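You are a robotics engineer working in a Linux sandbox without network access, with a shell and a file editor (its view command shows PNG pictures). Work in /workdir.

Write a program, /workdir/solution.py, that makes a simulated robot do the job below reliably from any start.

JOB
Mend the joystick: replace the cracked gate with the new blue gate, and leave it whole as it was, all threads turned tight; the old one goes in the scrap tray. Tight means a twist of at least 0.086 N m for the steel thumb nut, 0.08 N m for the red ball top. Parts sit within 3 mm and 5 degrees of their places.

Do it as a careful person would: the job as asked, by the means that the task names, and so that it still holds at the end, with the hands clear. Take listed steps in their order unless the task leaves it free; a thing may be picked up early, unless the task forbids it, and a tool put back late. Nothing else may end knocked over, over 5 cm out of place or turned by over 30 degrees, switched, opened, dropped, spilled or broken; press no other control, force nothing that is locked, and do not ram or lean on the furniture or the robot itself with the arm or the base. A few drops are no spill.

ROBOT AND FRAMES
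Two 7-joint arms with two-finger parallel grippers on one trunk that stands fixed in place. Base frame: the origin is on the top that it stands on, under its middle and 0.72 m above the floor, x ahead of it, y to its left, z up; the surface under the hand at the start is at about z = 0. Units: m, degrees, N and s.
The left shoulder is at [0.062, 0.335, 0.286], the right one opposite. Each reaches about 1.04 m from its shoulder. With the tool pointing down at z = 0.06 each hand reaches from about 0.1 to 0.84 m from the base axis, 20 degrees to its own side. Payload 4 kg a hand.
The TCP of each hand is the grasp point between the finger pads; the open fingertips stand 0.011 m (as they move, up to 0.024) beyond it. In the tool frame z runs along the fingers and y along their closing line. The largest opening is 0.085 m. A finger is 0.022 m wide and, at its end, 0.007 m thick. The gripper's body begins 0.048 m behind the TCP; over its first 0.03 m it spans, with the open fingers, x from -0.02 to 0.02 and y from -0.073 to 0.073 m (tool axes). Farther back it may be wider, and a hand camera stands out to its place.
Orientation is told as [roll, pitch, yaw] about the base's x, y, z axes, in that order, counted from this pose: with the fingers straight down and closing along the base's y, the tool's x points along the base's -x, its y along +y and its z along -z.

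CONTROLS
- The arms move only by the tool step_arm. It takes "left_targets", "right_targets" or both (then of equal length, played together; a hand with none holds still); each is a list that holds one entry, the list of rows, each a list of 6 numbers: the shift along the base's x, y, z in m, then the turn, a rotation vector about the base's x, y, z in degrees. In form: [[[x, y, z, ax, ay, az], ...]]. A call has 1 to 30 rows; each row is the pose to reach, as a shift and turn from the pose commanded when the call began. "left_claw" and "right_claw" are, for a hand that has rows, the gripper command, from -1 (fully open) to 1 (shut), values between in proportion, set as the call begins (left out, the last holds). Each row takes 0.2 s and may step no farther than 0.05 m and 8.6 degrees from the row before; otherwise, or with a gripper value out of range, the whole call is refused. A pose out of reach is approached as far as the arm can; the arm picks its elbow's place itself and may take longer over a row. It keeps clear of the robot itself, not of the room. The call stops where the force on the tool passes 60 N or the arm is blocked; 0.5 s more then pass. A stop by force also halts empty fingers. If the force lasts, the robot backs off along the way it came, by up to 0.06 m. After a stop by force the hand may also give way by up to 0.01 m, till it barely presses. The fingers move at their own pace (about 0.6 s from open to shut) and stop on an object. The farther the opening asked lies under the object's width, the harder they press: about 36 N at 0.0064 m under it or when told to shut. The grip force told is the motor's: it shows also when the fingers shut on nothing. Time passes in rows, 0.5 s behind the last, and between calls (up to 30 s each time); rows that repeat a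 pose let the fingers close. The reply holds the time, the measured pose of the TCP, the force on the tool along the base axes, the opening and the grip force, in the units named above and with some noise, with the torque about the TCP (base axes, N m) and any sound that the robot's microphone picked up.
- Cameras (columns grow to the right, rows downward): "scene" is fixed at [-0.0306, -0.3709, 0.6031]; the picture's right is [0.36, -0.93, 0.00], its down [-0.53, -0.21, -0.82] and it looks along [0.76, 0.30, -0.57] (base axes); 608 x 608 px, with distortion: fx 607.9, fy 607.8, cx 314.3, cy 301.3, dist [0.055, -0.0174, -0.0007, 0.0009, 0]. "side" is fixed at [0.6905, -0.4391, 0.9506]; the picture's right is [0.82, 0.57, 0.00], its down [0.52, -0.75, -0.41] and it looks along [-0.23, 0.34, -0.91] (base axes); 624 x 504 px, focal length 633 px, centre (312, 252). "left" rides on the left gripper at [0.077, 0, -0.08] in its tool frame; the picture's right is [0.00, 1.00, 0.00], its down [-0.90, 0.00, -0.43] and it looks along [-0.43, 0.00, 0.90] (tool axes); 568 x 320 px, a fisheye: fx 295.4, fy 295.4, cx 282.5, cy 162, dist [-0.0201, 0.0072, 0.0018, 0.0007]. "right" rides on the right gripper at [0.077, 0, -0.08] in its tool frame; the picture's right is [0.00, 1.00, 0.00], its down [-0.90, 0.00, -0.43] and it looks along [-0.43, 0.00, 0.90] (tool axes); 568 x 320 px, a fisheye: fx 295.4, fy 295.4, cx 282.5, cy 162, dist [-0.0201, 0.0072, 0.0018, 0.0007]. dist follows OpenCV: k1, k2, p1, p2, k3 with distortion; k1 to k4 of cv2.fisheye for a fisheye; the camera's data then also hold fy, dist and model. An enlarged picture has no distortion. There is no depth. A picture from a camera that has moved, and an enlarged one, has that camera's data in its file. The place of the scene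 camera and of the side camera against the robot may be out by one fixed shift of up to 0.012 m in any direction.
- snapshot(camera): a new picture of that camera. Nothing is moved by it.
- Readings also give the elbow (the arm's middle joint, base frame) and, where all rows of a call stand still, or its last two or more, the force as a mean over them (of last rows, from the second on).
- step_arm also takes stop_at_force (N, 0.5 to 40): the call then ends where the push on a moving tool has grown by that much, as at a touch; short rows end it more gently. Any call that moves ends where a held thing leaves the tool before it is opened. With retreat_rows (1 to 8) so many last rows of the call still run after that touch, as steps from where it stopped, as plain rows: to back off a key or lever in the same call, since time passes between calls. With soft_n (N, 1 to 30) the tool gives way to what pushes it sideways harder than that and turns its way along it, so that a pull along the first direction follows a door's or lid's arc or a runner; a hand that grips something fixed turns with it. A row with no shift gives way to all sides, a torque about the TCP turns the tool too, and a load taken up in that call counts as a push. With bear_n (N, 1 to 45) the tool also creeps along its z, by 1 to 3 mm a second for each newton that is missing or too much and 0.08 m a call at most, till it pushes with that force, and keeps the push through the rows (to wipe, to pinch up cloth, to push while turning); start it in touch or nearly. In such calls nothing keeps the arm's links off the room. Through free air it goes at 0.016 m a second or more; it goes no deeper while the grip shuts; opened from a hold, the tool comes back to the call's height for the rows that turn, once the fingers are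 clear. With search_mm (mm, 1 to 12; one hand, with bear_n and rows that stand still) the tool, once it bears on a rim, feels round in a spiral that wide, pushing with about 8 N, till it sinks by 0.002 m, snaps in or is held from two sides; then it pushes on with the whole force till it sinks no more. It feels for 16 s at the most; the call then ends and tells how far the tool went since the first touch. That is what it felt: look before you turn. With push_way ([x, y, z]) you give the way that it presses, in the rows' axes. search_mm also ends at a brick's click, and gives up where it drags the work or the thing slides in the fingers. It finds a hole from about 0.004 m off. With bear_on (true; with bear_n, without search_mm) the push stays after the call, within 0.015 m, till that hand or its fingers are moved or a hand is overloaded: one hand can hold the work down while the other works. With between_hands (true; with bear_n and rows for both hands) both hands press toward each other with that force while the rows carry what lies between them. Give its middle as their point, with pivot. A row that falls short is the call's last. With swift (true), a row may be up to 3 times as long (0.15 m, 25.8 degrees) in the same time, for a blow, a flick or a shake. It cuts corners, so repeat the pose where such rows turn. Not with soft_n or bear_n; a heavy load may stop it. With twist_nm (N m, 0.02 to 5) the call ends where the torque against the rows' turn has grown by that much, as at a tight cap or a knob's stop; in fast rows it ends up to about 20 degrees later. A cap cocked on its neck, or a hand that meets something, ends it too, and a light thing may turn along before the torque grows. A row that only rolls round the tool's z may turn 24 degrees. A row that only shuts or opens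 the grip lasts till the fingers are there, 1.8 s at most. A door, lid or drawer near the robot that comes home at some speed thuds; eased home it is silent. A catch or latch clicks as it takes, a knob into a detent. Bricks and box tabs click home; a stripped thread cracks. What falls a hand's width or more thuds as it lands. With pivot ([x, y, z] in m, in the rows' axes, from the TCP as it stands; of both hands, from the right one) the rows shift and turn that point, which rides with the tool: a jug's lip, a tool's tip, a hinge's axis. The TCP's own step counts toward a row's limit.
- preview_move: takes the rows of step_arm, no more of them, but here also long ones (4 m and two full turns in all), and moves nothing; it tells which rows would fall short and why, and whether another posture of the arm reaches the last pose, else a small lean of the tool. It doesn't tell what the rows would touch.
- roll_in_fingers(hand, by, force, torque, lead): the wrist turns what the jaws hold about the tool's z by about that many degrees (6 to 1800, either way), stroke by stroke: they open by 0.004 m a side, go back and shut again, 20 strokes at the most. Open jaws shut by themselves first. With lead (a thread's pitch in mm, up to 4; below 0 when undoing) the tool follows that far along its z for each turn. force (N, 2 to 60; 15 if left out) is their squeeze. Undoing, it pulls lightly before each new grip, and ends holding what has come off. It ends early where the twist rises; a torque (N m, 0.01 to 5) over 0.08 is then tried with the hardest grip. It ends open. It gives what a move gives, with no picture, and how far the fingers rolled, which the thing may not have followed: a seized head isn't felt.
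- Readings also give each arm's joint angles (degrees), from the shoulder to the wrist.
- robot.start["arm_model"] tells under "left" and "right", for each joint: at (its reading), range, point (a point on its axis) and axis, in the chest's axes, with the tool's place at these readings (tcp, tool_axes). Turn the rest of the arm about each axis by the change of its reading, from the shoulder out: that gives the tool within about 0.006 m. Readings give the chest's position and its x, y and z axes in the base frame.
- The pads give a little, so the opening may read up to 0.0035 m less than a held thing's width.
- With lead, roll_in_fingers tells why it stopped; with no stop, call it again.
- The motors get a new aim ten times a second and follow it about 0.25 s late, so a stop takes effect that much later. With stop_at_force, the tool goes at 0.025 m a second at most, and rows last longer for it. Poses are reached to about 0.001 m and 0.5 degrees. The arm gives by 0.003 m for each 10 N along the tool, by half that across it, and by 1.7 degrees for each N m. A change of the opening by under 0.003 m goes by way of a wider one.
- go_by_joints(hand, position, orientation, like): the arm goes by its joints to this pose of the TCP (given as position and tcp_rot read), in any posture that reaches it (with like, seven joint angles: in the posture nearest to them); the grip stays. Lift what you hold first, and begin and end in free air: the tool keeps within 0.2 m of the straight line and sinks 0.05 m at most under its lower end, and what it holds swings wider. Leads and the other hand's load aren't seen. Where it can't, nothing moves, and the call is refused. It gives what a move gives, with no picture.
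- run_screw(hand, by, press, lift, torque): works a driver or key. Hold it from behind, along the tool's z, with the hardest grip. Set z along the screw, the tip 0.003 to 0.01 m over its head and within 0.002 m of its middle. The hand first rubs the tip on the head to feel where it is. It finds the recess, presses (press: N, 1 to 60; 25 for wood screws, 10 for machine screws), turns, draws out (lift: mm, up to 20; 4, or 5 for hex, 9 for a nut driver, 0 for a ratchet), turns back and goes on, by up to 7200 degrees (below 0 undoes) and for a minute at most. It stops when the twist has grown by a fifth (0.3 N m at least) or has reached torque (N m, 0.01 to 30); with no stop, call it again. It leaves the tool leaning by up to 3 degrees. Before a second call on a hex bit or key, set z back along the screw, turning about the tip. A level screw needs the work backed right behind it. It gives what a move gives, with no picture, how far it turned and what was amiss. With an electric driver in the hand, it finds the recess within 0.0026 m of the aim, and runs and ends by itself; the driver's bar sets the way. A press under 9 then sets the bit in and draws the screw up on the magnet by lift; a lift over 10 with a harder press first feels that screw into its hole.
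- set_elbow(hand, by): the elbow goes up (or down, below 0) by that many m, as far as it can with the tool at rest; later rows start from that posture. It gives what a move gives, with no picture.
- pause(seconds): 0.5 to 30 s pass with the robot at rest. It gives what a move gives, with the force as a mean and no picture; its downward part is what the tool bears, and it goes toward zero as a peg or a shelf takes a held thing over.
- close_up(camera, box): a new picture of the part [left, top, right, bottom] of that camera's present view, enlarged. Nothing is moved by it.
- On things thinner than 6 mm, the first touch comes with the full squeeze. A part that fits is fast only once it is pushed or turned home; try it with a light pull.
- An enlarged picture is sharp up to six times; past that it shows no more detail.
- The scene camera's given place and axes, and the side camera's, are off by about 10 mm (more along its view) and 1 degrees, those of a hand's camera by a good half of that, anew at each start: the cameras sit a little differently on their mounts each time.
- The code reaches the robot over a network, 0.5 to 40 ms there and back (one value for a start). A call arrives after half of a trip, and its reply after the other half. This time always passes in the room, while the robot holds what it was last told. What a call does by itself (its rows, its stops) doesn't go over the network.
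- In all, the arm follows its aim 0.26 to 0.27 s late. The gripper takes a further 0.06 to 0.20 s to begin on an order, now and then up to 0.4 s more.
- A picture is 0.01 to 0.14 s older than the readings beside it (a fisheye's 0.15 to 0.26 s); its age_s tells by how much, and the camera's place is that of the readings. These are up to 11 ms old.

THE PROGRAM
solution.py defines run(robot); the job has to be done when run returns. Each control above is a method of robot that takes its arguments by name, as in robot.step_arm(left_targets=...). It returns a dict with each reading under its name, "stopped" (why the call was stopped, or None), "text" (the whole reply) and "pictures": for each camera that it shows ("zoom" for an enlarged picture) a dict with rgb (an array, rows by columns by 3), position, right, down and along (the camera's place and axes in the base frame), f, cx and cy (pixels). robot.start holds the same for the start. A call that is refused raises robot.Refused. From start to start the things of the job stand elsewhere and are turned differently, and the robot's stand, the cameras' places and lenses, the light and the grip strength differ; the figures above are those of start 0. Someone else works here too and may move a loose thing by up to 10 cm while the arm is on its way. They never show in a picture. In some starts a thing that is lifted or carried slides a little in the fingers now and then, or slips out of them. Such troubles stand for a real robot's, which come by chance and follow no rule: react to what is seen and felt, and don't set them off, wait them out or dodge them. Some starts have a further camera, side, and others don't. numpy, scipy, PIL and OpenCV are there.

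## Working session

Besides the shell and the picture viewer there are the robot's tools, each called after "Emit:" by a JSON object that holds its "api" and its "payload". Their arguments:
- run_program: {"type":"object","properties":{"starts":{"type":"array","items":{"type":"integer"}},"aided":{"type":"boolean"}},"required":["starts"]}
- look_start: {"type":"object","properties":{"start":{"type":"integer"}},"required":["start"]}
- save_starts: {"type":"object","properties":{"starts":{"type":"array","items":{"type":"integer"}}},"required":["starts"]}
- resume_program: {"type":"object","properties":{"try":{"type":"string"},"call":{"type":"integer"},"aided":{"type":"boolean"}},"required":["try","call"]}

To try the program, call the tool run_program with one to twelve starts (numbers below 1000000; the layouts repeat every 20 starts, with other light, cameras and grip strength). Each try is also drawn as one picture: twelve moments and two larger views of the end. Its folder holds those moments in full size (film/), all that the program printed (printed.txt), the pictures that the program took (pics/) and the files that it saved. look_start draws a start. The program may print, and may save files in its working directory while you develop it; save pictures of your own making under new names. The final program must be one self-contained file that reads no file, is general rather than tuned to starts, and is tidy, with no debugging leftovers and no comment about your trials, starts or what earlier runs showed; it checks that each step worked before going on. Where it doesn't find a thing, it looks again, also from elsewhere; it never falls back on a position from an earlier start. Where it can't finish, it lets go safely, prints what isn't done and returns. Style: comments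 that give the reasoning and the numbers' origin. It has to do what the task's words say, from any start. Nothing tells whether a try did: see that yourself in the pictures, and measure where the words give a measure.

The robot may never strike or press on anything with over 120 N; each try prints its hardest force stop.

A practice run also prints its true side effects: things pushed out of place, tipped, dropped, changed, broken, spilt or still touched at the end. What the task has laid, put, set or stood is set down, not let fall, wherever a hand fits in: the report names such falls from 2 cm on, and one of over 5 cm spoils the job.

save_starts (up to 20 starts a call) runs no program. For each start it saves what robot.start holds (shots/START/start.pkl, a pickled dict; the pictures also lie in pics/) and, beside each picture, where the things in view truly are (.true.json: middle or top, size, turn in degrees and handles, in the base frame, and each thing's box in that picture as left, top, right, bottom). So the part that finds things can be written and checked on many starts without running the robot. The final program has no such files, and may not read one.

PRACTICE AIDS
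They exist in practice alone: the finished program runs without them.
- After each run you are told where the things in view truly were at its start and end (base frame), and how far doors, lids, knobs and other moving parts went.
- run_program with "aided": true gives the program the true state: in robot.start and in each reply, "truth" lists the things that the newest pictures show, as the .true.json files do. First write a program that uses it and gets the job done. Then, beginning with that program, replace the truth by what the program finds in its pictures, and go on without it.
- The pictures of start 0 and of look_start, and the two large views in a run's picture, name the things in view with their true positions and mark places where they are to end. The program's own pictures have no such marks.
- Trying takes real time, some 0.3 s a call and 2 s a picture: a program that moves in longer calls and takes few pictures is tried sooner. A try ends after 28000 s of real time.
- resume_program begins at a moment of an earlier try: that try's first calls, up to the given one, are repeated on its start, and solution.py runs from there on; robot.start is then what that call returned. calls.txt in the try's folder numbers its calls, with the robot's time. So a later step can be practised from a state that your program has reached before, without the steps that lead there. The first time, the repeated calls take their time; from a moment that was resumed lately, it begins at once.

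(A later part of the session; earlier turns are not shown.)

Emit:
{"api": "run_program", "payload": {"starts": [40,45,48,49], "aided": true}}

```text
start 40: the program crashed; ended at 709 s after 405 calls; force stops 0; side effects: as nut0 is still touched; picture: runs/012_start40/film.png
truly, at the start (base frame, m): joystick case middle [0.663, -0.158, 0.05], turned 1.0 degrees; blue gate middle [0.864, -0.127, 0.02], turned 5.0 degrees; clear gate cover middle [0.595, -0.16, 0.05], turned 1.0 degrees; white dust sleeve middle [0.595, -0.16, 0.067], turned 1.0 degrees; steel thumb nut middle [0.595, -0.2, 0.059], turned 1.0 degrees; steel thumb nut middle [0.594, -0.12, 0.059], turned 1.0 degrees; red ball top middle [0.595, -0.16, 0.099], turned 1.0 degrees; cracked gate middle [0.595, -0.16, 0.042], turned 1.0 degrees; scrap top [0.427, -0.185, 0.011], turned 5.0 degrees; leaflet middle [0.57, 0.162, 0.133], turned -13.0 degrees; scrap tray middle [0.427, -0.185, 0.02], turned 5.0 degrees; joystick repair board middle [0.655, -0.205, 0.008], turned 5.0 degrees; orange t-shirt middle [0.181, 0.008, 0.028]
truly, at the end (base frame, m): joystick case middle [0.664, -0.16, 0.05], turned 2.0 degrees; blue gate middle [0.863, -0.128, 0.02], turned -22.0 degrees; clear gate cover middle [0.597, -0.162, 0.04], turned 2.0 degrees; white dust sleeve middle [0.587, -0.322, 0.021], turned 6.0 degrees; steel thumb nut middle [0.598, -0.203, 0.06], turned -2.0 degrees; steel thumb nut middle [0.699, -0.305, 0.013], turned 164.0 degrees; red ball top middle [0.528, -0.331, 0.023], turned -161.0 degrees; cracked gate middle [0.426, -0.184, 0.016], turned 5.0 degrees; scrap top [0.427, -0.185, 0.011], turned 5.0 degrees; joystick repair board middle [0.656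, -0.205, 0.008], turned 5.0 degrees; scrap tray middle [0.427, -0.185, 0.02], turned 5.0 degrees; leaflet middle [0.57, 0.162, 0.133], turned -13.0 degrees
Traceback (most recent call last):
  File "solution.py", line 561, in run
    j.pick(n,'steel thumb nut'); j.seat(n,(0.001*i*variant,0)); j.screw(n,[['twist','rif'],['twist','steps']][variant][i]); j.leave(n)
                                                                ~~~~~~~^^^^^^^^^^^^^^^^^^^^^^^^^^^^^^^^^^^^^^^^^^^^^^^^^^^
  File "solution.py", line 500, in screw
    made=a.roll(want,twist_nm=0.07,**o); total+=made; log('MADE',round(made),round(total))
  File "solution.py", line 157, in roll
    if not self.play([[0, 0, 0, *(axis * degrees * (i + 1) / count)] for i in range(count)],
           ~~~~~~~~~^^^^^^^^^^^^^^^^^^^^^^^^^^^^^^^^^^^^^^^^^^^^^^^^^^^^^^^^^^^^^^^^^^^^^^^^
  File "solution.py", line 109, in play
    self.reply = self.robot.step_arm(**{f"{self.side}_targets": [rows.tolist()]}, **options)
                 ~~~~~~~~~~~~~~~~~~~^^^^^^^^^^^^^^^^^^^^^^^^^^^^^^^^^^^^^^^^^^^^^^^^^^^^^^^^
Refused: the rows must be a list of 1 to 30 entries

start 45: the program ran to its end; ended at 1160 s after 664 calls; force stops 0; side effects: none; picture: runs/012_start45/film.png
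truly, at the start (base frame, m): joystick case middle [0.656, -0.156, 0.05], turned -2.0 degrees; blue gate middle [0.873, -0.131, 0.02], turned 1.0 degrees; clear gate cover middle [0.588, -0.154, 0.05], turned -2.0 degrees; white dust sleeve middle [0.588, -0.154, 0.067], turned -2.0 degrees; steel thumb nut middle [0.587, -0.194, 0.059], turned -2.0 degrees; steel thumb nut middle [0.589, -0.114, 0.059], turned -2.0 degrees; red ball top middle [0.588, -0.154, 0.099], turned -2.0 degrees; cracked gate middle [0.588, -0.154, 0.042], turned -2.0 degrees; scrap top [0.433, -0.161, 0.011], turned 1.0 degrees; leaflet middle [0.612, 0.143, 0.133], turned 13.0 degrees; scrap tray middle [0.433, -0.161, 0.02], turned 1.0 degrees; orange t-shirt middle [0.181, 0.008, 0.028]
truly, at the end (base frame, m): joystick case middle [0.656, -0.155, 0.05], turned -2.0 degrees; blue gate middle [0.583, -0.152, 0.059], turned -8.0 degrees; clear gate cover middle [0.583, -0.152, 0.07], turned -30.0 degrees; white dust sleeve middle [0.587, -0.152, 0.088], turned -14.0 degrees; steel thumb nut middle [0.492, -0.154, 0.017], turned -77.0 degrees; steel thumb nut middle [0.568, -0.087, 0.061], turned -119.0 degrees; red ball top middle [0.504, -0.123, 0.024], turned -43.0 degrees; cracked gate middle [0.434, -0.16, 0.016], turned 1.0 degrees; scrap top [0.434, -0.16, 0.011], turned 1.0 degrees; scrap tray middle [0.434, -0.16, 0.02], turned 1.0 degrees; joystick repair board middle [0.659, -0.195, 0.008], turned 1.0 degrees; leaflet middle [0.612, 0.143, 0.133], turned 13.0 degrees

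start 48: the program crashed; ended at 709 s after 416 calls; force stops 0; side effects: as nut0 is still touched; picture: runs/012_start48/film.png
truly, at the start (base frame, m): joystick case middle [0.616, -0.15, 0.05], turned 0.0 degrees; blue gate middle [0.839, -0.143, 0.02], turned -1.0 degrees; clear gate cover middle [0.548, -0.15, 0.05], turned 0.0 degrees; white dust sleeve middle [0.548, -0.15, 0.067], turned 0.0 degrees; steel thumb nut middle [0.548, -0.19, 0.059], turned 0.0 degrees; steel thumb nut middle [0.547, -0.11, 0.059], turned 0.0 degrees; red ball top middle [0.548, -0.15, 0.099], turned 0.0 degrees; cracked gate middle [0.548, -0.15, 0.042], turned 0.0 degrees; scrap top [0.399, -0.157, 0.011], turned -1.0 degrees; leaflet middle [0.559, 0.147, 0.133], turned 10.0 degrees; scrap tray middle [0.399, -0.157, 0.02], turned -1.0 degrees; joystick repair board middle [0.623, -0.2, 0.008], turned -1.0 degrees; orange t-shirt middle [0.181, 0.008, 0.028]
truly, at the end (base frame, m): joystick case middle [0.588, -0.151, 0.05], turned -4.0 degrees; blue gate middle [0.834, -0.137, 0.02], turned -26.0 degrees; clear gate cover middle [0.521, -0.147, 0.04], turned -4.0 degrees; white dust sleeve middle [0.54, -0.307, 0.021], turned 4.0 degrees; steel thumb nut middle [0.518, -0.187, 0.06], turned -2.0 degrees; steel thumb nut middle [0.654, -0.305, 0.013], turned 63.0 degrees; red ball top middle [0.48, -0.311, 0.023], turned 101.0 degrees; cracked gate middle [0.398, -0.157, 0.016], turned -1.0 degrees; scrap top [0.398, -0.157, 0.011], turned -1.0 degrees; joystick repair board middle [0.623, -0.2, 0.008], turned -1.0 degrees; scrap tray middle [0.398, -0.157, 0.02], turned -1.0 degrees; leaflet middle [0.559, 0.147, 0.133], turned 10.0 degrees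; orange t-shirt middle [0.181, 0.008, 0.028]
Traceback (most recent call last):
  File "solution.py", line 561, in run
    j.pick(n,'steel thumb nut'); j.seat(n,(0.001*i*variant,0)); j.screw(n,[['twist','rif'],['twist','steps']][variant][i]); j.leave(n)
                                                                ~~~~~~~^^^^^^^^^^^^^^^^^^^^^^^^^^^^^^^^^^^^^^^^^^^^^^^^^^^
  File "solution.py", line 500, in screw
    made=a.roll(want,twist_nm=0.07,**o); total+=made; log('MADE',round(made),round(total))
  File "solution.py", line 157, in roll
    if not self.play([[0, 0, 0, *(axis * degrees * (i + 1) / count)] for i in range(count)],
           ~~~~~~~~~^^^^^^^^^^^^^^^^^^^^^^^^^^^^^^^^^^^^^^^^^^^^^^^^^^^^^^^^^^^^^^^^^^^^^^^^
  File "solution.py", line 109, in play
    self.reply = self.robot.step_arm(**{f"{self.side}_targets": [rows.tolist()]}, **options)
                 ~~~~~~~~~~~~~~~~~~~^^^^^^^^^^^^^^^^^^^^^^^^^^^^^^^^^^^^^^^^^^^^^^^^^^^^^^^^
Refused: the rows must be a list of 1 to 30 entries

start 49: the program crashed; ended at 694 s after 407 calls; force stops 0; side effects: as nut0 is still touched; picture: runs/012_start49/film.png
truly, at the start (base frame, m): joystick case middle [0.651, -0.169, 0.05], turned -1.0 degrees; blue gate middle [0.867, -0.142, 0.02], turned -1.0 degrees; clear gate cover middle [0.583, -0.169, 0.05], turned -1.0 degrees; white dust sleeve middle [0.583, -0.169, 0.067], turned -1.0 degrees; steel thumb nut middle [0.583, -0.209, 0.059], turned -1.0 degrees; steel thumb nut middle [0.584, -0.129, 0.059], turned -1.0 degrees; red ball top middle [0.583, -0.169, 0.099], turned -1.0 degrees; cracked gate middle [0.583, -0.169, 0.042], turned -1.0 degrees; scrap top [0.427, -0.157, 0.011], turned -1.0 degrees; leaflet middle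 [0.653, 0.179, 0.133], turned -2.0 degrees; scrap tray middle [0.427, -0.157, 0.02], turned -1.0 degrees; joystick repair board middle [0.651, -0.199, 0.008], turned -1.0 degrees
truly, at the end (base frame, m): joystick case middle [0.65, -0.174, 0.05], turned 1.0 degrees; blue gate middle [0.86, -0.142, 0.02], turned -23.0 degrees; clear gate cover middle [0.583, -0.176, 0.04], turned 1.0 degrees; white dust sleeve middle [0.569, -0.308, 0.021], turned -26.0 degrees; steel thumb nut middle [0.583, -0.215, 0.06], turned -9.0 degrees; steel thumb nut middle [0.683, -0.304, 0.013], turned 126.0 degrees; red ball top middle [0.509, -0.313, 0.023], turned 164.0 degrees; cracked gate middle [0.428, -0.159, 0.016], turned -1.0 degrees; scrap top [0.428, -0.158, 0.011], turned 0.0 degrees; joystick repair board middle [0.651, -0.2, 0.008], turned -1.0 degrees; scrap tray middle [0.428, -0.158, 0.02], turned 0.0 degrees; leaflet middle [0.653, 0.179, 0.133], turned -2.0 degrees
Traceback (most recent call last):
  File "solution.py", line 561, in run
    j.pick(n,'steel thumb nut'); j.seat(n,(0.001*i*variant,0)); j.screw(n,[['twist','rif'],['twist','steps']][variant][i]); j.leave(n)
                                                                ~~~~~~~^^^^^^^^^^^^^^^^^^^^^^^^^^^^^^^^^^^^^^^^^^^^^^^^^^^
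  File "solution.py", line 500, in screw
    made=a.roll(want,twist_nm=0.07,**o); total+=made; log('MADE',round(made),round(total))
  File "solution.py", line 157, in roll
    if not self.play([[0, 0, 0, *(axis * degrees * (i + 1) / count)] for i in range(count)],
           ~~~~~~~~~^^^^^^^^^^^^^^^^^^^^^^^^^^^^^^^^^^^^^^^^^^^^^^^^^^^^^^^^^^^^^^^^^^^^^^^^
  File "solution.py", line 109, in play
    self.reply = self.robot.step_arm(**{f"{self.side}_targets": [rows.tolist()]}, **options)
                 ~~~~~~~~~~~~~~~~~~~^^^^^^^^^^^^^^^^^^^^^^^^^^^^^^^^^^^^^^^^^^^^^^^^^^^^^^^^
Refused: the rows must be a list of 1 to 30 entries
```

```bash
cd /workdir; sed -n '/== fetch/,$p' runs/012_start40/log.txt | cut -c1-250 | head -75
```

```text
== fetch
  t=508.0 3x[0.0, 0.0, -98.5]   -> [549.2, -186.1, 199.0] [0.0, 20.0, -90.0] F=[-0.2, -0.1, 0.5] Tz=0.0 o=61.9 g=0.0 j7=51.4 
  t=510.1 8x[243.0, 4.8, -89.7]/43 w85.3  -> [792.6, -181.9, 109.0] [-0.5, 35.3, -130.2] F=[-0.2, -0.3, -0.8] Tz=0.02 o=84.6 g=0.1 j7=30.1 
  pic p030_b
LEAN 30
  t=513.5 3x[72.6, 54.0, -15.2]/9   -> [863.4, -127.3, 94.3] [0.0, 30.2, -122.9] F=[0.0, 0.7, 0.2] Tz=0.02 o=84.6 g=0.0 j7=47.5 
  pic p031_b2
[  0.2  81.  -56.7  16.3  33.9  68.5  47.5]
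  t=516.3 2x[0.0, 0.0, -45.0]   -> [863.6, -126.3, 49.0] [0.0, 30.1, -122.9] F=[0.4, 0.7, -0.4] Tz=0.03 o=84.6 g=0.1 j7=47.9 
  t=517.8 5x[0.0, 0.0, -14.5]  {'stop_at_force': 4} -> [864.6, -125.6, 34.8] [0.0, 30.1, -122.9] F=[0.5, 0.4, -0.1] Tz=-0.01 o=84.6 g=0.0 j7=48.5 
[ -0.4  85.  -55.6  18.7  33.5  62.9  48.5]
  t=518.8 2x[-0.7, -1.1, 2.3] w78.0  -> [864.1, -126.6, 38.2] [0.0, 30.1, -122.9] F=[0.2, -0.4, -0.7] Tz=0.0 o=77.9 g=0.0 j7=48.2 
        true blue gate1 [0.864, -0.127, 0.02] 5.0 0
  t=519.7 2x[-0.5, -0.8, 1.2] w72.0  -> [864.2, -127.0, 39.6] [0.1, 30.2, -122.9] F=[0.5, -0.9, 1.4] Tz=0.0 o=72.5 g=1.0 j7=48.2 
        true blue gate1 [0.864, -0.127, 0.02] 3.0 0
  t=521.2 2x[-0.4, -0.6, 0.8] w67.0  -> [863.5, -127.4, 39.6] [0.0, 30.2, -122.9] F=[-0.5, 0.3, 0.3] Tz=0.03 o=66.7 g=0.9 j7=48.0 
        true blue gate1 [0.864, -0.128, 0.02] -5.0 0
  t=522.7 2x[-0.4, -0.5, 0.6] w62.0  -> [863.7, -128.5, 41.8] [0.0, 30.2, -122.9] F=[0.0, 0.2, 0.9] Tz=0.0 o=62.2 g=1.2 j7=48.2 stopped in row 2 (right hand): the held thing left the tool; the commanded pose is now the measured one
        true blue gate1 [0.864, -0.129, 0.02] -9.0 0
  t=524.2 2x[-0.5, -1.2, -1.4] w58.0  -> [863.0, -129.4, 41.1] [0.0, 30.5, -122.9] F=[1.1, 1.5, 2.8] Tz=0.0 o=59.6 g=4.1 j7=48.1 stopped in row 2 (right hand): the held thing left the tool; the commanded pose is now the measured one
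        true blue gate1 [0.863, -0.13, 0.02] -15.0 0
  t=525.8 1x[0.0, -0.7, -0.4]   -> [862.0, -130.3, 40.2] [-0.1, 30.8, -123.0] F=[1.5, 0.6, 4.0] Tz=0.03 o=59.1 g=2.4 j7=47.8 stopped in row 1 (right hand): the held thing left the tool; the commanded pose is now the measured one
        true joystick case1 [0.664, -0.161, 0.05] 2.0 0
        true blue gate1 [0.863, -0.13, 0.02] -17.0 0
  t=527.3 1x[0.0, 0.0, 0.0] w0.0  -> [862.3, -130.7, 41.3] [-0.3, 30.5, -122.7] F=[-0.35, -0.52, 5.55] Tz=0.02 o=57.6 g=35.7 j7=48.8 
        true joystick case1 [0.664, -0.16, 0.05] 2.0 0
        true blue gate1 [0.863, -0.13, 0.02] -20.0 0
  pic p032_hg_new
  t=531.1 6x[0.0, 0.0, 30.0]  {'stop_at_force': 6} -> [861.1, -130.8, 65.5] [-0.2, 30.6, -122.6] F=[0.3, 0.6, 0.2] Tz=-0.01 o=0.0 g=29.6 j7=48.0 stopped in row 6 (right hand): the held thing left the tool; the commanded pose is now the measured one
        true blue gate1 [0.862, -0.128, 0.02] -22.0 0
  pic p033_hl_new
INHAND [ 12.47   0.36 -23.07  30.     0.  ] [ 23.66  -0.91 -45.37  31.15  10.11] 0.6375
  t=533.5 3x[-20.0, -20.0, 90.0]   -> [840.2, -151.9, 154.6] [-0.1, 30.6, -122.7] F=[-0.5, 0.3, 0.5] Tz=0.01 o=0.0 g=29.2 j7=44.6 
== seat new
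  t=535.4 7x[-244.5, -15.5, -0.5]/35   -> [598.0, -168.1, 156.6] [0.3, 31.3, -87.8] F=[-0.2, -0.2, 0.9] Tz=0.02 o=0.0 g=30.4 j7=62.8 
  pic p034_h_new
CASE [ 595.51 -162.94    2.22] 6 0.11
  pic p035_hz_new
  t=538.4 1x[-0.1, 0.2, -3.9]/0   -> [598.2, -167.1, 151.9] [-0.1, 31.4, -87.9] F=[-0.9, 1.0, -0.6] Tz=-0.04 o=0.0 g=29.7 j7=62.7 
  t=540.2 6x[0.0, 0.0, -30.0]  {'stop_at_force': 4} -> [597.6, -166.3, 121.0] [-0.1, 31.4, -87.9] F=[-0.4, -0.3, -0.2] Tz=0.01 o=0.0 g=30.1 j7=63.1 
  t=541.3 3x[0.0, 0.0, -2.0]/0   -> [597.5, -166.3, 119.3] [0.0, 31.4, -87.9] F=[0.25, 0.02, -0.02] Tz=-0.01 o=0.0 g=30.0 j7=63.1 
  t=542.5 3x[-0.3, -0.2, 2.0]   -> [597.5, -166.3, 121.3] [0.0, 31.3, -87.9] F=[-0.28, 0.06, -0.14] Tz=0.02 o=0.0 g=29.7 j7=63.1 
  t=543.6 3x[-0.2, 0.1, -2.0]   -> [596.8, -166.6, 119.0] [0.0, 31.4, -87.9] F=[0.04, -0.35, -0.11] Tz=0.01 o=0.0 g=29.8 j7=63.1 
  t=544.7 3x[-0.0, -0.0, 2.0]   -> [596.7, -166.7, 121.5] [0.0, 31.3, -87.9] F=[0.11, 0.21, 0.05] Tz=-0.01 o=0.0 g=29.6 j7=63.1 
  t=545.9 3x[-0.0, 0.1, -2.0]   -> [596.6, -166.6, 120.3] [0.0, 31.4, -87.9] F=[-0.26, -0.08, 0.02] Tz=0.01 o=0.0 g=30.2 j7=63.1 
SETTLED 4 [ 0.06 -0.25]
  pic p036_he_new
  t=550.3 14x[0.0, 0.0, 0.0]  {'bear_n': 3, 'push_way': [0, 0, -1]} -> [596.9, -166.7, 118.2] [0.0, 31.4, -87.9] F=[-0.36, -0.22, 2.81] Tz=-0.01 o=0.0 g=29.5 j7=63.3 
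CREEP bottom 67.1
  t=552.9 10x[0.0, 0.0, 0.0]  {'bear_n': 6, 'push_way': [0, 0, -1]} -> [596.9, -166.7, 118.2] [0.0, 31.4, -87.9] F=[-1.25, -0.53, 5.68] Tz=-0.01 o=0.0 g=29.8 j7=63.3 
        true steel thumb nut2 [0.699, -0.305, 0.013] 164.0 0
        true scrap tray1 [0.427, -0.185, 0.02] 5.0 0
CREEP bottom 67.1
  t=569.6 3x[0.0, 0.0, 0.0]  {'bear_n': 8, 'push_way': [0, 0, -1], 'search_mm': 3} -> [598.9, -165.5, 118.1] [-0.2, 31.3, -87.9] F=[-3.38, -1.87, 8.02] Tz=-0.01 o=0.0 g=29.9 j7=63.6 the right tool went since the first touch: [0.0018, 0.0012, 0.0]
        true joystick repair board1 [0.656, -0.205, 0.008] 5.0 0
CREEP bottom 67.0
  pic p037_hs_new
  t=572.5 1x[0.0, 0.0, 0.0] w63.0  -> [598.7, -165.7, 118.0] [-0.1, 31.3, -87.9] F=[0.07, 0.26, 0.11] Tz=-0.03 o=63.4 g=0.1 j7=63.5 
  t=573.2 1x[0.0, 0.0, 21.9]   -> [599.3, -166.4, 136.2] [0.0, 31.3, -87.9] F=[-1.0, 1.0, 0.7] Tz=0.0 o=63.4 g=0.0 j7=63.5 
  pic p038_e_new
== pick cover
  t=576.0 6x[-174.6, -152.2, 0.0]/31 w88.0  -> [423.8, -317.7, 135.7] [0.4, -0.2, -85.0] F=[-0.3, -1.1, -0.3] Tz=0.0 o=85.2 g=0.0 j7=51.7 
  t=577.1 2x[0.0, 0.0, -40.0]   -> [424.7, -317.7, 96.2] [0.1, -0.4, -84.9] F=[0.5, -0.8, 0.2] Tz=0.01 o=85.2 g=0.0 j7=47.3 
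  pic p039_l_cover
  pic p040_lz_cover
TRUE-MEM [ 0.70256968 -0.28813825]
  t=580.2 2x[0.4, 0.0, -60.5]/0 w68.0  -> [424.8, -317.5, 36.0] [0.1, -0.3, -84.9] F=[0.7, -0.5, -0.1] Tz=0.01 o=68.5 g=0.1 j7=38.6 
  t=581.4 3x[0.0, 0.0, -12.0]  {'stop_at_force': 4} -> [424.7, -318.0, 24.3] [0.1, -0.4, -84.9] F=[0.2, 0.2, -0.4] Tz=0.01 o=68.5 g=0.1 j7=36.9 
  t=583.0 1x[0.0, 0.0, 0.0] w0.0  -> [425.1, -317.8, 26.5] [0.0, -0.4, -84.8] F=[-0.96, -0.51, 5.03] Tz=-0.02 o=58.1 g=36.7 j7=37.5 
        true joystick case1 [0.664, -0.16, 0.049] 2.0 0
        true clear gate cover1 [0.425, -0.317, 0.01] 5.0 0
        true scrap tray1 [0.427, -0.185, 0.019] 5.0 0
        true joystick repair board1 [0.656, -0.205, 0.007] 5.0 0
GRIP cover 0.0581 [ -0.3   0.  -19.5]
  pic p041_hg_cover
```

```bash
cd /workdir && for s in 40 45 48 49; do echo ---- $s; grep -E "^(CAL|CASE|GRIP|STROKES|PUT|SETTLED|CREEP|INHAND|LEAN|TRUE-MEM|==|VARIANT)" runs/012_start$s/log.txt | cut -c1-110 | tr '\n' ';' | sed 's/;==/\n==/g'; echo; done
```

```text
---- 40
CAL [ 0.59446925 -0.159641    1.18465086] [ 0.00368874 -0.00484841 -0.00276322 -0.00038808  0.00056316 -0.0064;VARIANT 1
== unscrew ball;CASE [ 594.55 -159.59    1.21] 6 0.12;GRIP ball 0.0345 [ -0.2   0.  -27.7];STROKES 9;PUT ball [ 526.7 -332.5    6. ]
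== take sleeve;CASE [ 595.03 -161.04    1.55] 6 0.22;GRIP sleeve 0.0157 [ -0.4   0.  -34.6];PUT sleeve [ 586.5 -322.4    7.2]
== unscrew nut0;CASE [ 595.05 -160.75    1.56] 6 0.16;GRIP nut0 0.0201 [ -0.3   0.  -25.3];STROKES 9;PUT nut0 [ 645.9 -315.4    8.1]
== unscrew nut1;CASE [ 596.25 -162.96    2.25] 6 0.18;GRIP nut1 0.0202 [  1.5   0.  -24.8];STROKES 9;PUT nut1 [ 698.7 -307.4    9.3]
== take cover;CASE [ 595.51 -163.08    2.31] 6 0.19;GRIP cover 0.0581 [  0.8   0.  -20.6];PUT cover [ 424.3 -317.7    7.2]
== take old;CASE [ 595.58 -163.15    2.34] 6 0.12;GRIP old 0.054 [  1.2   0.  -22. ];PUT old [ 426.3 -184.4   13.9]
== fetch;LEAN 30;INHAND [ 12.47   0.36 -23.07  30.     0.  ] [ 23.66  -0.91 -45.37  31.15  10.11] 0.6375
== seat new;CASE [ 595.51 -162.94    2.22] 6 0.11;SETTLED 4 [ 0.06 -0.25];CREEP bottom 67.1;CREEP bottom 67.1;CREEP bottom 67.0
== pick cover;TRUE-MEM [ 0.70256968 -0.28813825];GRIP cover 0.0581 [ -0.3   0.  -19.5]
== seat cover;CASE [ 596.01 -163.01    2.31] 6 0.16;SETTLED 3 [0.01 0.13];CREEP bottom 52.6;CREEP bottom 37.0
== pick nut0;TRUE-MEM [ 0.05720146 -0.55345532];GRIP nut0 0.0194 [ -0.    0.  -24.5]
== seat nut0;CASE [ 596.05 -163.07    2.29] 6 0.27;SETTLED 3 [ 0.14 -0.28];CREEP bottom 55.7
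== screw nut0 twist;
---- 45
CAL [ 0.58775807 -0.15400283 -1.80628087] [-4.08124634e-05 -8.44036404e-03  2.57971725e-03 -4.17177686e-03;VARIANT 0
== unscrew ball;CASE [ 588.12 -153.75   -1.86] 6 0.19;GRIP ball 0.0348 [  0.4   0.  -28.3];STROKES 9;PUT ball [ 520.9 -311.9    7.5]
== take sleeve;CASE [ 588.04 -154.21   -1.81] 6 0.13;GRIP sleeve 0.0156 [  1.1   0.  -35.3];PUT sleeve [ 581.5 -305.6    7. ]
== unscrew nut0;CASE [ 588.12 -153.97   -1.84] 6 0.19;GRIP nut0 0.0201 [  1.2   0.  -27.6];STROKES 9;PUT nut0 [ 640.9 -300.1    6.3]
== unscrew nut1;CASE [ 587.6  -154.02   -1.83] 6 0.19;GRIP nut1 0.0196 [  0.    0.  -25.4];STROKES 9;PUT nut1 [ 695.  -299.1    8.7]
== take cover;CASE [ 587.36 -154.11   -1.7 ] 6 0.18;GRIP cover 0.058 [  1.2   0.  -20.9];PUT cover [ 421.7 -290.9    7.4]
== take old;CASE [ 587.59 -154.23   -1.71] 6 0.14;GRIP old 0.0539 [ -0.3   0.  -22.8];PUT old [ 433.9 -161.1   10.9]
== fetch;LEAN 30;INHAND [ 12.82  -0.6  -25.05  30.     0.  ] [ 13.02  -0.24 -27.78  29.84   8.11] 0.6375
== seat new;CASE [ 587.31 -153.98   -1.76] 5 0.08;SETTLED 13 [ 0.13 -0.41];CREEP bottom 69.2;CREEP bottom 69.2;CREEP bottom 68.9
== pick cover;TRUE-MEM [0.31205989 0.87189471];GRIP cover 0.0581 [  0.2   0.  -21.5]
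== seat cover;CASE [ 587.31 -154.01   -1.67] 6 0.15;SETTLED 13 [-0.81 -0.5 ];CREEP bottom 71.2;CREEP bottom 71.0;CREEP bottom 67.6
== pick nut0;TRUE-MEM [0.12662064 2.13523716];GRIP nut0 0.0199 [ -1.1   0.  -24.6]
== seat nut0;CASE [ 587.36 -153.77   -1.67] 6 0.14;SETTLED 4 [-0.16 -0.09];CREEP bottom 63.5;CREEP bottom 62.4;CREEP bottom 58.9
== screw nut0 twist
== pick nut1;TRUE-MEM [1.04299985 0.09567069];GRIP nut1 0.0199 [  0.2   0.  -26.3]
== seat nut1;CASE [ 587.54 -153.34   -1.71] 6 0.13;SETTLED 13 [0.08 0.79];CREEP bottom 78.2;CREEP bottom 78.1;CREEP bottom 76.6
== screw nut1 rif
== pick sleeve;TRUE-MEM [-0.51988427  0.63916925];GRIP sleeve 0.0156 [ -0.8   0.  -34.7]
== seat sleeve;CASE [ 587.59 -153.06   -1.77] 6 0.15;SETTLED 11 [ 0.24 -0.01];CREEP bottom 77.7;CREEP bottom 75.5;CREEP bottom 73.5
== pick ball;TRUE-MEM [0.14357406 1.90243163];GRIP ball 0.0341 [  0.1   0.  -27.5]
== seat ball;CASE [ 587.66 -153.09   -1.76] 6 0.11;SETTLED 11 [0.18 0.25];CREEP bottom 102.0;CREEP bottom 101.8;CREEP bottom 101.8
== screw ball steps;
---- 48
CAL [ 0.54775978 -0.1497856   0.25700598] [-0.0034111   0.00370469  0.0074606  -0.00285283 -0.00347862  0.0005;VARIANT 0
== unscrew ball;CASE [ 5.4768e+02 -1.4974e+02  2.2000e-01] 6 0.16;GRIP ball 0.0349 [  0.1   0.  -28.6];STROKES 9;PUT ball [ 481.3 -312.1    6.4]
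== take sleeve;CASE [ 5.4762e+02 -1.4970e+02  2.6000e-01] 6 0.17;GRIP sleeve 0.0155 [  0.2   0.  -35.1];PUT sleeve [ 540.9 -307.4    6.9]
== unscrew nut0;CASE [ 5.4796e+02 -1.4962e+02  2.6000e-01] 6 0.16;GRIP nut0 0.0198 [  0.6   0.  -26.9];STROKES 9;PUT nut0 [ 600.8 -304.6    7.1]
== unscrew nut1;CASE [ 5.4824e+02 -1.4956e+02  2.9000e-01] 6 0.17;GRIP nut1 0.0194 [  0.2   0.  -27.1];STROKES 9;PUT nut1 [ 655.3 -305.2    6.7]
== take cover;CASE [ 5.4788e+02 -1.4944e+02  2.6000e-01] 6 0.15;GRIP cover 0.0578 [ -0.1   0.  -21.1];PUT cover [ 381.9 -286.9    7.1]
== take old;CASE [ 5.4788e+02 -1.4921e+02  2.4000e-01] 6 0.16;GRIP old 0.0541 [  0.5   0.  -22.5];PUT old [ 398.9 -156.6   11. ]
== fetch;LEAN 30;INHAND [ 10.87  -0.05 -25.6   30.     0.  ] [ 13.99  -4.35 -36.15  30.53  12.75] 0.6125
== seat new;CASE [ 5.4828e+02 -1.4954e+02  2.1000e-01] 6 0.22;SETTLED 13 [ 3.28 -1.5 ];CREEP bottom 71.5;CREEP bottom 71.5;CREEP bottom 24.9
== pick cover;TRUE-MEM [-0.93992884 -0.06101559];GRIP cover 0.058 [  0.4   0.  -20.6]
== seat cover;CASE [ 520.48 -146.76   -3.45] 6 0.21;SETTLED 5 [0.34 0.01];CREEP bottom 55.9;CREEP bottom 37.0
== pick nut0;TRUE-MEM [-0.83536267  0.55342852];GRIP nut0 0.0193 [  0.2   0.  -24.5]
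== seat nut0;CASE [ 520.47 -146.76   -3.49] 6 0.21;SETTLED 5 [0.15 0.09];CREEP bottom 57.5
== screw nut0 twist;
---- 49
CAL [ 0.58307507 -0.16873465 -0.66568181] [-0.00139265  0.00171474  0.00270622  0.00183401 -0.00528423 -0.0039;VARIANT 1
== unscrew ball;CASE [ 583.34 -168.63   -0.61] 6 0.13;GRIP ball 0.0349 [ -0.2   0.  -28.5];STROKES 9;PUT ball [ 509.2 -311.3    6.2]
== take sleeve;CASE [ 583.24 -168.58   -0.59] 6 0.1;GRIP sleeve 0.0154 [  0.4   0.  -34.3];PUT sleeve [ 568.3 -307.     6.9]
== unscrew nut0;CASE [ 5.8339e+02 -1.6857e+02 -5.7000e-01] 6 0.14;GRIP nut0 0.0199 [  0.3   0.  -25.5];STROKES 9;PUT nut0 [ 629.1 -303.7    6.1]
== unscrew nut1;CASE [ 5.8340e+02 -1.6931e+02 -4.8000e-01] 6 0.1;GRIP nut1 0.0193 [  0.2   0.  -27.5];STROKES 9;PUT nut1 [ 682.7 -304.1    6.4]
== take cover;CASE [ 5.8303e+02 -1.6925e+02 -4.5000e-01] 6 0.1;GRIP cover 0.0579 [ -0.    0.  -20.4];PUT cover [ 409.9 -286.     9.5]
== take old;CASE [ 5.8318e+02 -1.6958e+02 -4.2000e-01] 6 0.14;GRIP old 0.054 [ -1.8   0.  -22.4];PUT old [ 427.8 -157.4   13.7]
== fetch;LEAN 30;INHAND [ 15.97   0.36 -26.8   30.     0.  ] [ 14.84   0.94 -28.01  20.24  12.31] 0.225
== seat new;CASE [ 5.8351e+02 -1.6929e+02 -4.7000e-01] 6 0.11;SETTLED 13 [-0.54 -0.19];CREEP bottom 72.8;CREEP bottom 72.8;CREEP bottom 48.0
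== pick cover;TRUE-MEM [ 0.06412134 -1.01535306];GRIP cover 0.058 [ -0.1   0.  -21.4]
== seat cover;CASE [ 581.93 -175.7     1.11] 6 0.13;SETTLED 0 [-0.27 -0.01];CREEP bottom 54.1;CREEP bottom 36.9
== pick nut0;TRUE-MEM [-0.09413762 -0.34166753];GRIP nut0 0.019 [ -1.2   0.  -24.4]
== seat nut0;CASE [ 581.94 -175.61    1.07] 6 0.09;SETTLED 1 [ 0.08 -0.13];CREEP bottom 57.5
== screw nut0 twist;
```

```bash
cd /workdir && sed -n '/== seat cover/,$p' runs/012_start49/log.txt | cut -c1-230 | head -90
```

```text
== seat cover
  t=574.9 3x[0.0, 0.0, 92.5]   -> [410.2, -287.2, 139.4] [0.1, 0.2, -90.9] F=[0.8, -0.6, -0.6] Tz=-0.01 o=58.0 g=39.7 j7=52.8 
        true clear gate cover1 [0.41, -0.287, 0.121] -1.0 0
  t=576.8 6x[173.6, 117.3, 15.0]/1   -> [582.6, -168.3, 154.4] [-0.1, 0.2, -90.4] F=[0.9, 0.1, 0.0] Tz=-0.03 o=58.0 g=39.6 j7=49.4 
        true clear gate cover1 [0.583, -0.169, 0.136] 0.0 0
  pic p042_h_cover
CASE [ 581.93 -175.7     1.11] 6 0.13
  pic p043_hz_cover
  t=579.8 1x[-1.6, -6.4, -33.6]/2   -> [580.3, -175.5, 121.6] [0.0, 0.2, -88.9] F=[-0.1, -0.7, -0.6] Tz=0.0 o=58.0 g=39.4 j7=49.8 
        true clear gate cover1 [0.58, -0.176, 0.103] 1.0 0
  t=581.5 6x[0.0, 0.0, -30.0]  {'stop_at_force': 4} -> [582.1, -176.9, 91.1] [-0.1, 0.2, -88.9] F=[0.0, -0.5, 0.0] Tz=-0.01 o=58.0 g=39.4 j7=49.0 
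        true clear gate cover1 [0.582, -0.177, 0.073] 1.0 0
  t=582.7 3x[0.0, 0.0, -2.0]   -> [581.7, -175.9, 90.0] [-0.1, 0.2, -88.9] F=[0.35, 0.04, -0.17] Tz=0.01 o=58.0 g=39.7 j7=48.8 
        true clear gate cover1 [0.582, -0.176, 0.072] 1.0 0
SETTLED 0 [-0.27 -0.01]
  pic p044_he_cover
  t=586.5 11x[0.0, 0.0, 0.0]  {'bear_n': 3, 'push_way': [0, 0, -1]} -> [581.8, -176.1, 75.5] [-0.1, 0.2, -88.9] F=[-0.02, 0.31, -0.42] Tz=0.0 o=58.0 g=39.8 j7=48.3 
        true clear gate cover1 [0.582, -0.176, 0.057] 1.0 0
CREEP bottom 54.1
  t=589.0 10x[0.0, 0.0, 0.0]  {'bear_n': 6, 'push_way': [0, 0, -1]} -> [582.8, -176.2, 58.3] [0.0, 0.1, -88.9] F=[0.09, 0.01, 1.39] Tz=-0.06 o=58.0 g=40.1 j7=47.7 
        true clear gate cover1 [0.583, -0.176, 0.04] 1.0 0
CREEP bottom 36.9
  pic p045_hs_cover
  t=591.7 1x[0.0, 0.0, 0.0] w67.0  -> [582.7, -176.3, 58.2] [0.0, 0.2, -88.9] F=[-0.02, -0.01, 0.5] Tz=0.0 o=66.8 g=0.1 j7=47.8 
  t=593.6 3x[0.0, 0.0, 81.7]   -> [583.4, -177.2, 136.5] [-0.1, 0.2, -88.9] F=[-0.2, 0.8, 0.0] Tz=0.02 o=66.8 g=0.0 j7=51.3 
  pic p046_e_cover
== pick nut0
  t=596.8 4x[47.2, -127.8, 0.0]/2 w50.0  -> [630.0, -303.2, 135.7] [0.1, 0.2, -90.9] F=[-0.3, 0.5, 0.7] Tz=-0.01 o=50.1 g=0.1 j7=63.9 
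  t=597.7 2x[0.0, 0.0, -40.0]   -> [629.2, -303.0, 97.2] [0.0, 0.1, -90.9] F=[0.4, 0.4, 0.9] Tz=-0.02 o=50.1 g=0.0 j7=62.6 
  pic p047_l_nut0
  pic p048_lz_nut0
TRUE-MEM [-0.09413762 -0.34166753]
  t=601.6 2x[0.0, -0.0, -48.1] w30.0  -> [629.5, -305.2, 48.7] [0.1, 0.2, -90.9] F=[-0.2, -0.2, -0.8] Tz=-0.01 o=29.6 g=0.1 j7=61.3 
  t=602.9 4x[0.0, 0.0, -18.0]  {'stop_at_force': 4} -> [628.6, -305.2, 30.5] [0.1, 0.1, -90.9] F=[0.7, -0.1, 1.3] Tz=-0.03 o=29.4 g=0.0 j7=60.6 
        true joystick case1 [0.65, -0.174, 0.049] 1.0 0
        true joystick repair board1 [0.651, -0.2, 0.007] -1.0 0
        true scrap tray1 [0.428, -0.158, 0.019] 0.0 0
  t=603.9 1x[0.0, 0.0, 0.0] w0.0  -> [628.4, -305.0, 31.4] [0.1, 0.2, -90.9] F=[-0.08, -0.14, 2.28] Tz=0.04 o=19.0 g=40.0 j7=60.7 
        true joystick case1 [0.65, -0.174, 0.05] 1.0 0
        true steel thumb nut1 [0.628, -0.304, 0.013] 90.0 0
        true joystick repair board1 [0.651, -0.2, 0.008] -1.0 0
        true scrap tray1 [0.428, -0.158, 0.02] 0.0 0
GRIP nut0 0.019 [ -1.2   0.  -24.4]
  pic p049_hg_nut0
  t=606.5 5x[0.0, 0.0, 20.0]  {'stop_at_force': 6} -> [628.8, -304.1, 50.2] [0.1, 0.2, -90.9] F=[0.1, 0.8, 1.5] Tz=-0.01 o=19.0 g=39.6 j7=61.3 
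        true steel thumb nut1 [0.629, -0.303, 0.032] 90.0 0
== seat nut0
  t=607.6 3x[0.0, 0.0, 86.1]   -> [628.4, -302.4, 137.0] [0.1, 0.1, -90.9] F=[-0.3, -0.3, -1.0] Tz=0.01 o=19.0 g=39.1 j7=63.8 
        true steel thumb nut1 [0.628, -0.302, 0.119] 90.0 0
  t=609.0 4x[-47.1, 126.8, 15.0]/2   -> [583.4, -176.1, 151.6] [0.2, 0.0, -89.0] F=[0.1, -1.0, -0.4] Tz=0.0 o=19.0 g=40.1 j7=51.7 
        true steel thumb nut1 [0.584, -0.175, 0.133] 92.0 0
  pic p050_h_nut0
CASE [ 581.94 -175.61    1.07] 6 0.09
  pic p051_hz_nut0
  t=612.1 2x[0.8, -39.9, -20.6]/0   -> [582.2, -216.4, 129.3] [0.1, 0.2, -88.9] F=[-0.7, -0.2, -0.1] Tz=-0.01 o=19.0 g=39.9 j7=54.6 
        true steel thumb nut1 [0.582, -0.215, 0.111] 92.0 0
  t=613.4 4x[-0.0, -0.1, -42.0]   -> [581.3, -217.3, 87.7] [0.1, 0.0, -88.9] F=[0.2, -0.09, -0.55] Tz=-0.03 o=19.0 g=40.1 j7=51.9 
        true steel thumb nut1 [0.581, -0.216, 0.069] 92.0 0
  t=614.6 3x[0.5, 0.2, 2.0]   -> [582.7, -217.0, 90.0] [0.2, 0.1, -88.9] F=[-0.35, -0.33, -0.27] Tz=0.03 o=19.0 g=39.9 j7=52.1 
        true steel thumb nut1 [0.583, -0.216, 0.072] 92.0 0
SETTLED 1 [ 0.08 -0.13]
  pic p052_he_nut0
  t=617.8 8x[0.0, 0.0, 0.0]  {'bear_n': 3, 'push_way': [0, 0, -1]} -> [582.9, -216.6, 81.9] [0.2, 0.1, -89.0] F=[-0.26, 0.19, 0.35] Tz=-0.03 o=19.0 g=40.1 j7=51.8 
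        true clear gate cover1 [0.583, -0.177, 0.04] 1.0 0
        true steel thumb nut1 [0.583, -0.216, 0.064] 92.0 0
CREEP bottom 57.5
  pic p053_hs_nut0
== screw nut0 twist
  t=625.3 10x[0.0, 0.0, 0.0]/219  {'twist_nm': 0.07, 'bear_n': 3} -> [583.5, -215.1, 80.8] [0.0, -0.1, 52.2] F=[0.3, 3.5, 2.9] Tz=0.02 o=19.0 g=39.9 j7=-126.3 
        true steel thumb nut1 [0.583, -0.216, 0.063] -127.0 0
MADE 219 219
  t=626.4 3x[0.0, 1.2, 0.0] w29.0  -> [582.6, -215.3, 79.5] [0.0, 0.0, 52.4] F=[-0.35, -0.14, 0.2] Tz=-0.02 o=28.7 g=0.0 j7=-126.2 
  t=631.3 13x[0.0, 0.0, 0.0]/293   -> [583.7, -216.2, 79.3] [0.1, 0.1, -14.2] F=[0.5, 0.2, 0.5] Tz=-0.04 o=28.7 g=0.1 j7=109.1 
  t=632.3 1x[0.0, 0.0, 0.0] w0.0  -> [583.7, -216.2, 79.0] [0.1, 0.1, -14.2] F=[0.39, 0.45, 0.03] Tz=0.0 o=19.3 g=39.9 j7=109.1 
        true joystick case1 [0.65, -0.175, 0.05] 1.0 0
        true steel thumb nut1 [0.583, -0.216, 0.063] -126.0 0
  t=640.0 13x[0.0, 0.0, 0.0]/276  {'twist_nm': 0.07, 'bear_n': 3} -> [583.4, -215.5, 78.2] [-0.1, -0.1, 69.1] F=[-2.2, 1.9, 4.0] Tz=-0.01 o=19.0 g=39.7 j7=-126.3 
        true white dust sleeve1 [0.569, -0.308, 0.021] -26.0 0
        true steel thumb nut1 [0.583, -0.216, 0.063] -40.0 0
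MADE 276 495
  t=641.7 3x[0.0, 0.0, 0.0] w29.0  -> [583.4, -215.5, 78.1] [-0.1, -0.1, 68.9] F=[-0.16, 0.21, -0.11] Tz=-0.01 o=28.8 g=0.0 j7=-126.5 
  t=646.8 13x[0.0, 0.0, 0.0]/294   -> [583.5, -215.7, 76.9] [0.3, 0.2, 3.0] F=[0.0, -0.2, -1.2] Tz=0.01 o=28.8 g=0.1 j7=127.5 
  t=647.8 1x[0.0, 0.0, 0.0] w0.0  -> [583.5, -215.7, 77.1] [0.2, 0.2, 2.9] F=[0.07, 0.18, 0.38] Tz=0.01 o=19.6 g=39.8 j7=127.4 
  t=652.3 13x[0.0, 0.0, 0.0]/294  {'twist_nm': 0.07} -> [583.1, -215.6, 76.4] [-0.1, 0.1, 68.6] F=[-1.4, -1.0, 0.4] Tz=0.01 o=18.6 g=40.3 j7=-83.2 
        true steel thumb nut1 [0.583, -0.216, 0.062] 32.0 0
MADE 294 789
  t=653.9 3x[0.0, 0.0, -0.7] w29.0  -> [583.0, -216.0, 76.2] [-0.1, 0.1, 68.3] F=[-0.12, -0.01, -0.02] Tz=0.01 o=28.8 g=0.0 j7=-83.5 
        true steel thumb nut1 [0.583, -0.216, 0.062] 31.0 0
  t=657.8 11x[0.0, 0.0, 0.0]/251   -> [583.6, -215.8, 76.5] [0.1, 0.1, -40.6] F=[0.0, 0.6, 0.7] Tz=-0.01 o=28.8 g=0.0 j7=91.0 
  t=658.9 1x[0.0, 0.0, 0.0] w0.0  -> [583.2, -216.3, 76.4] [0.0, 0.1, -40.7] F=[-0.79, -0.52, 0.1] Tz=0.02 o=18.6 g=39.8 j7=91.0 
```

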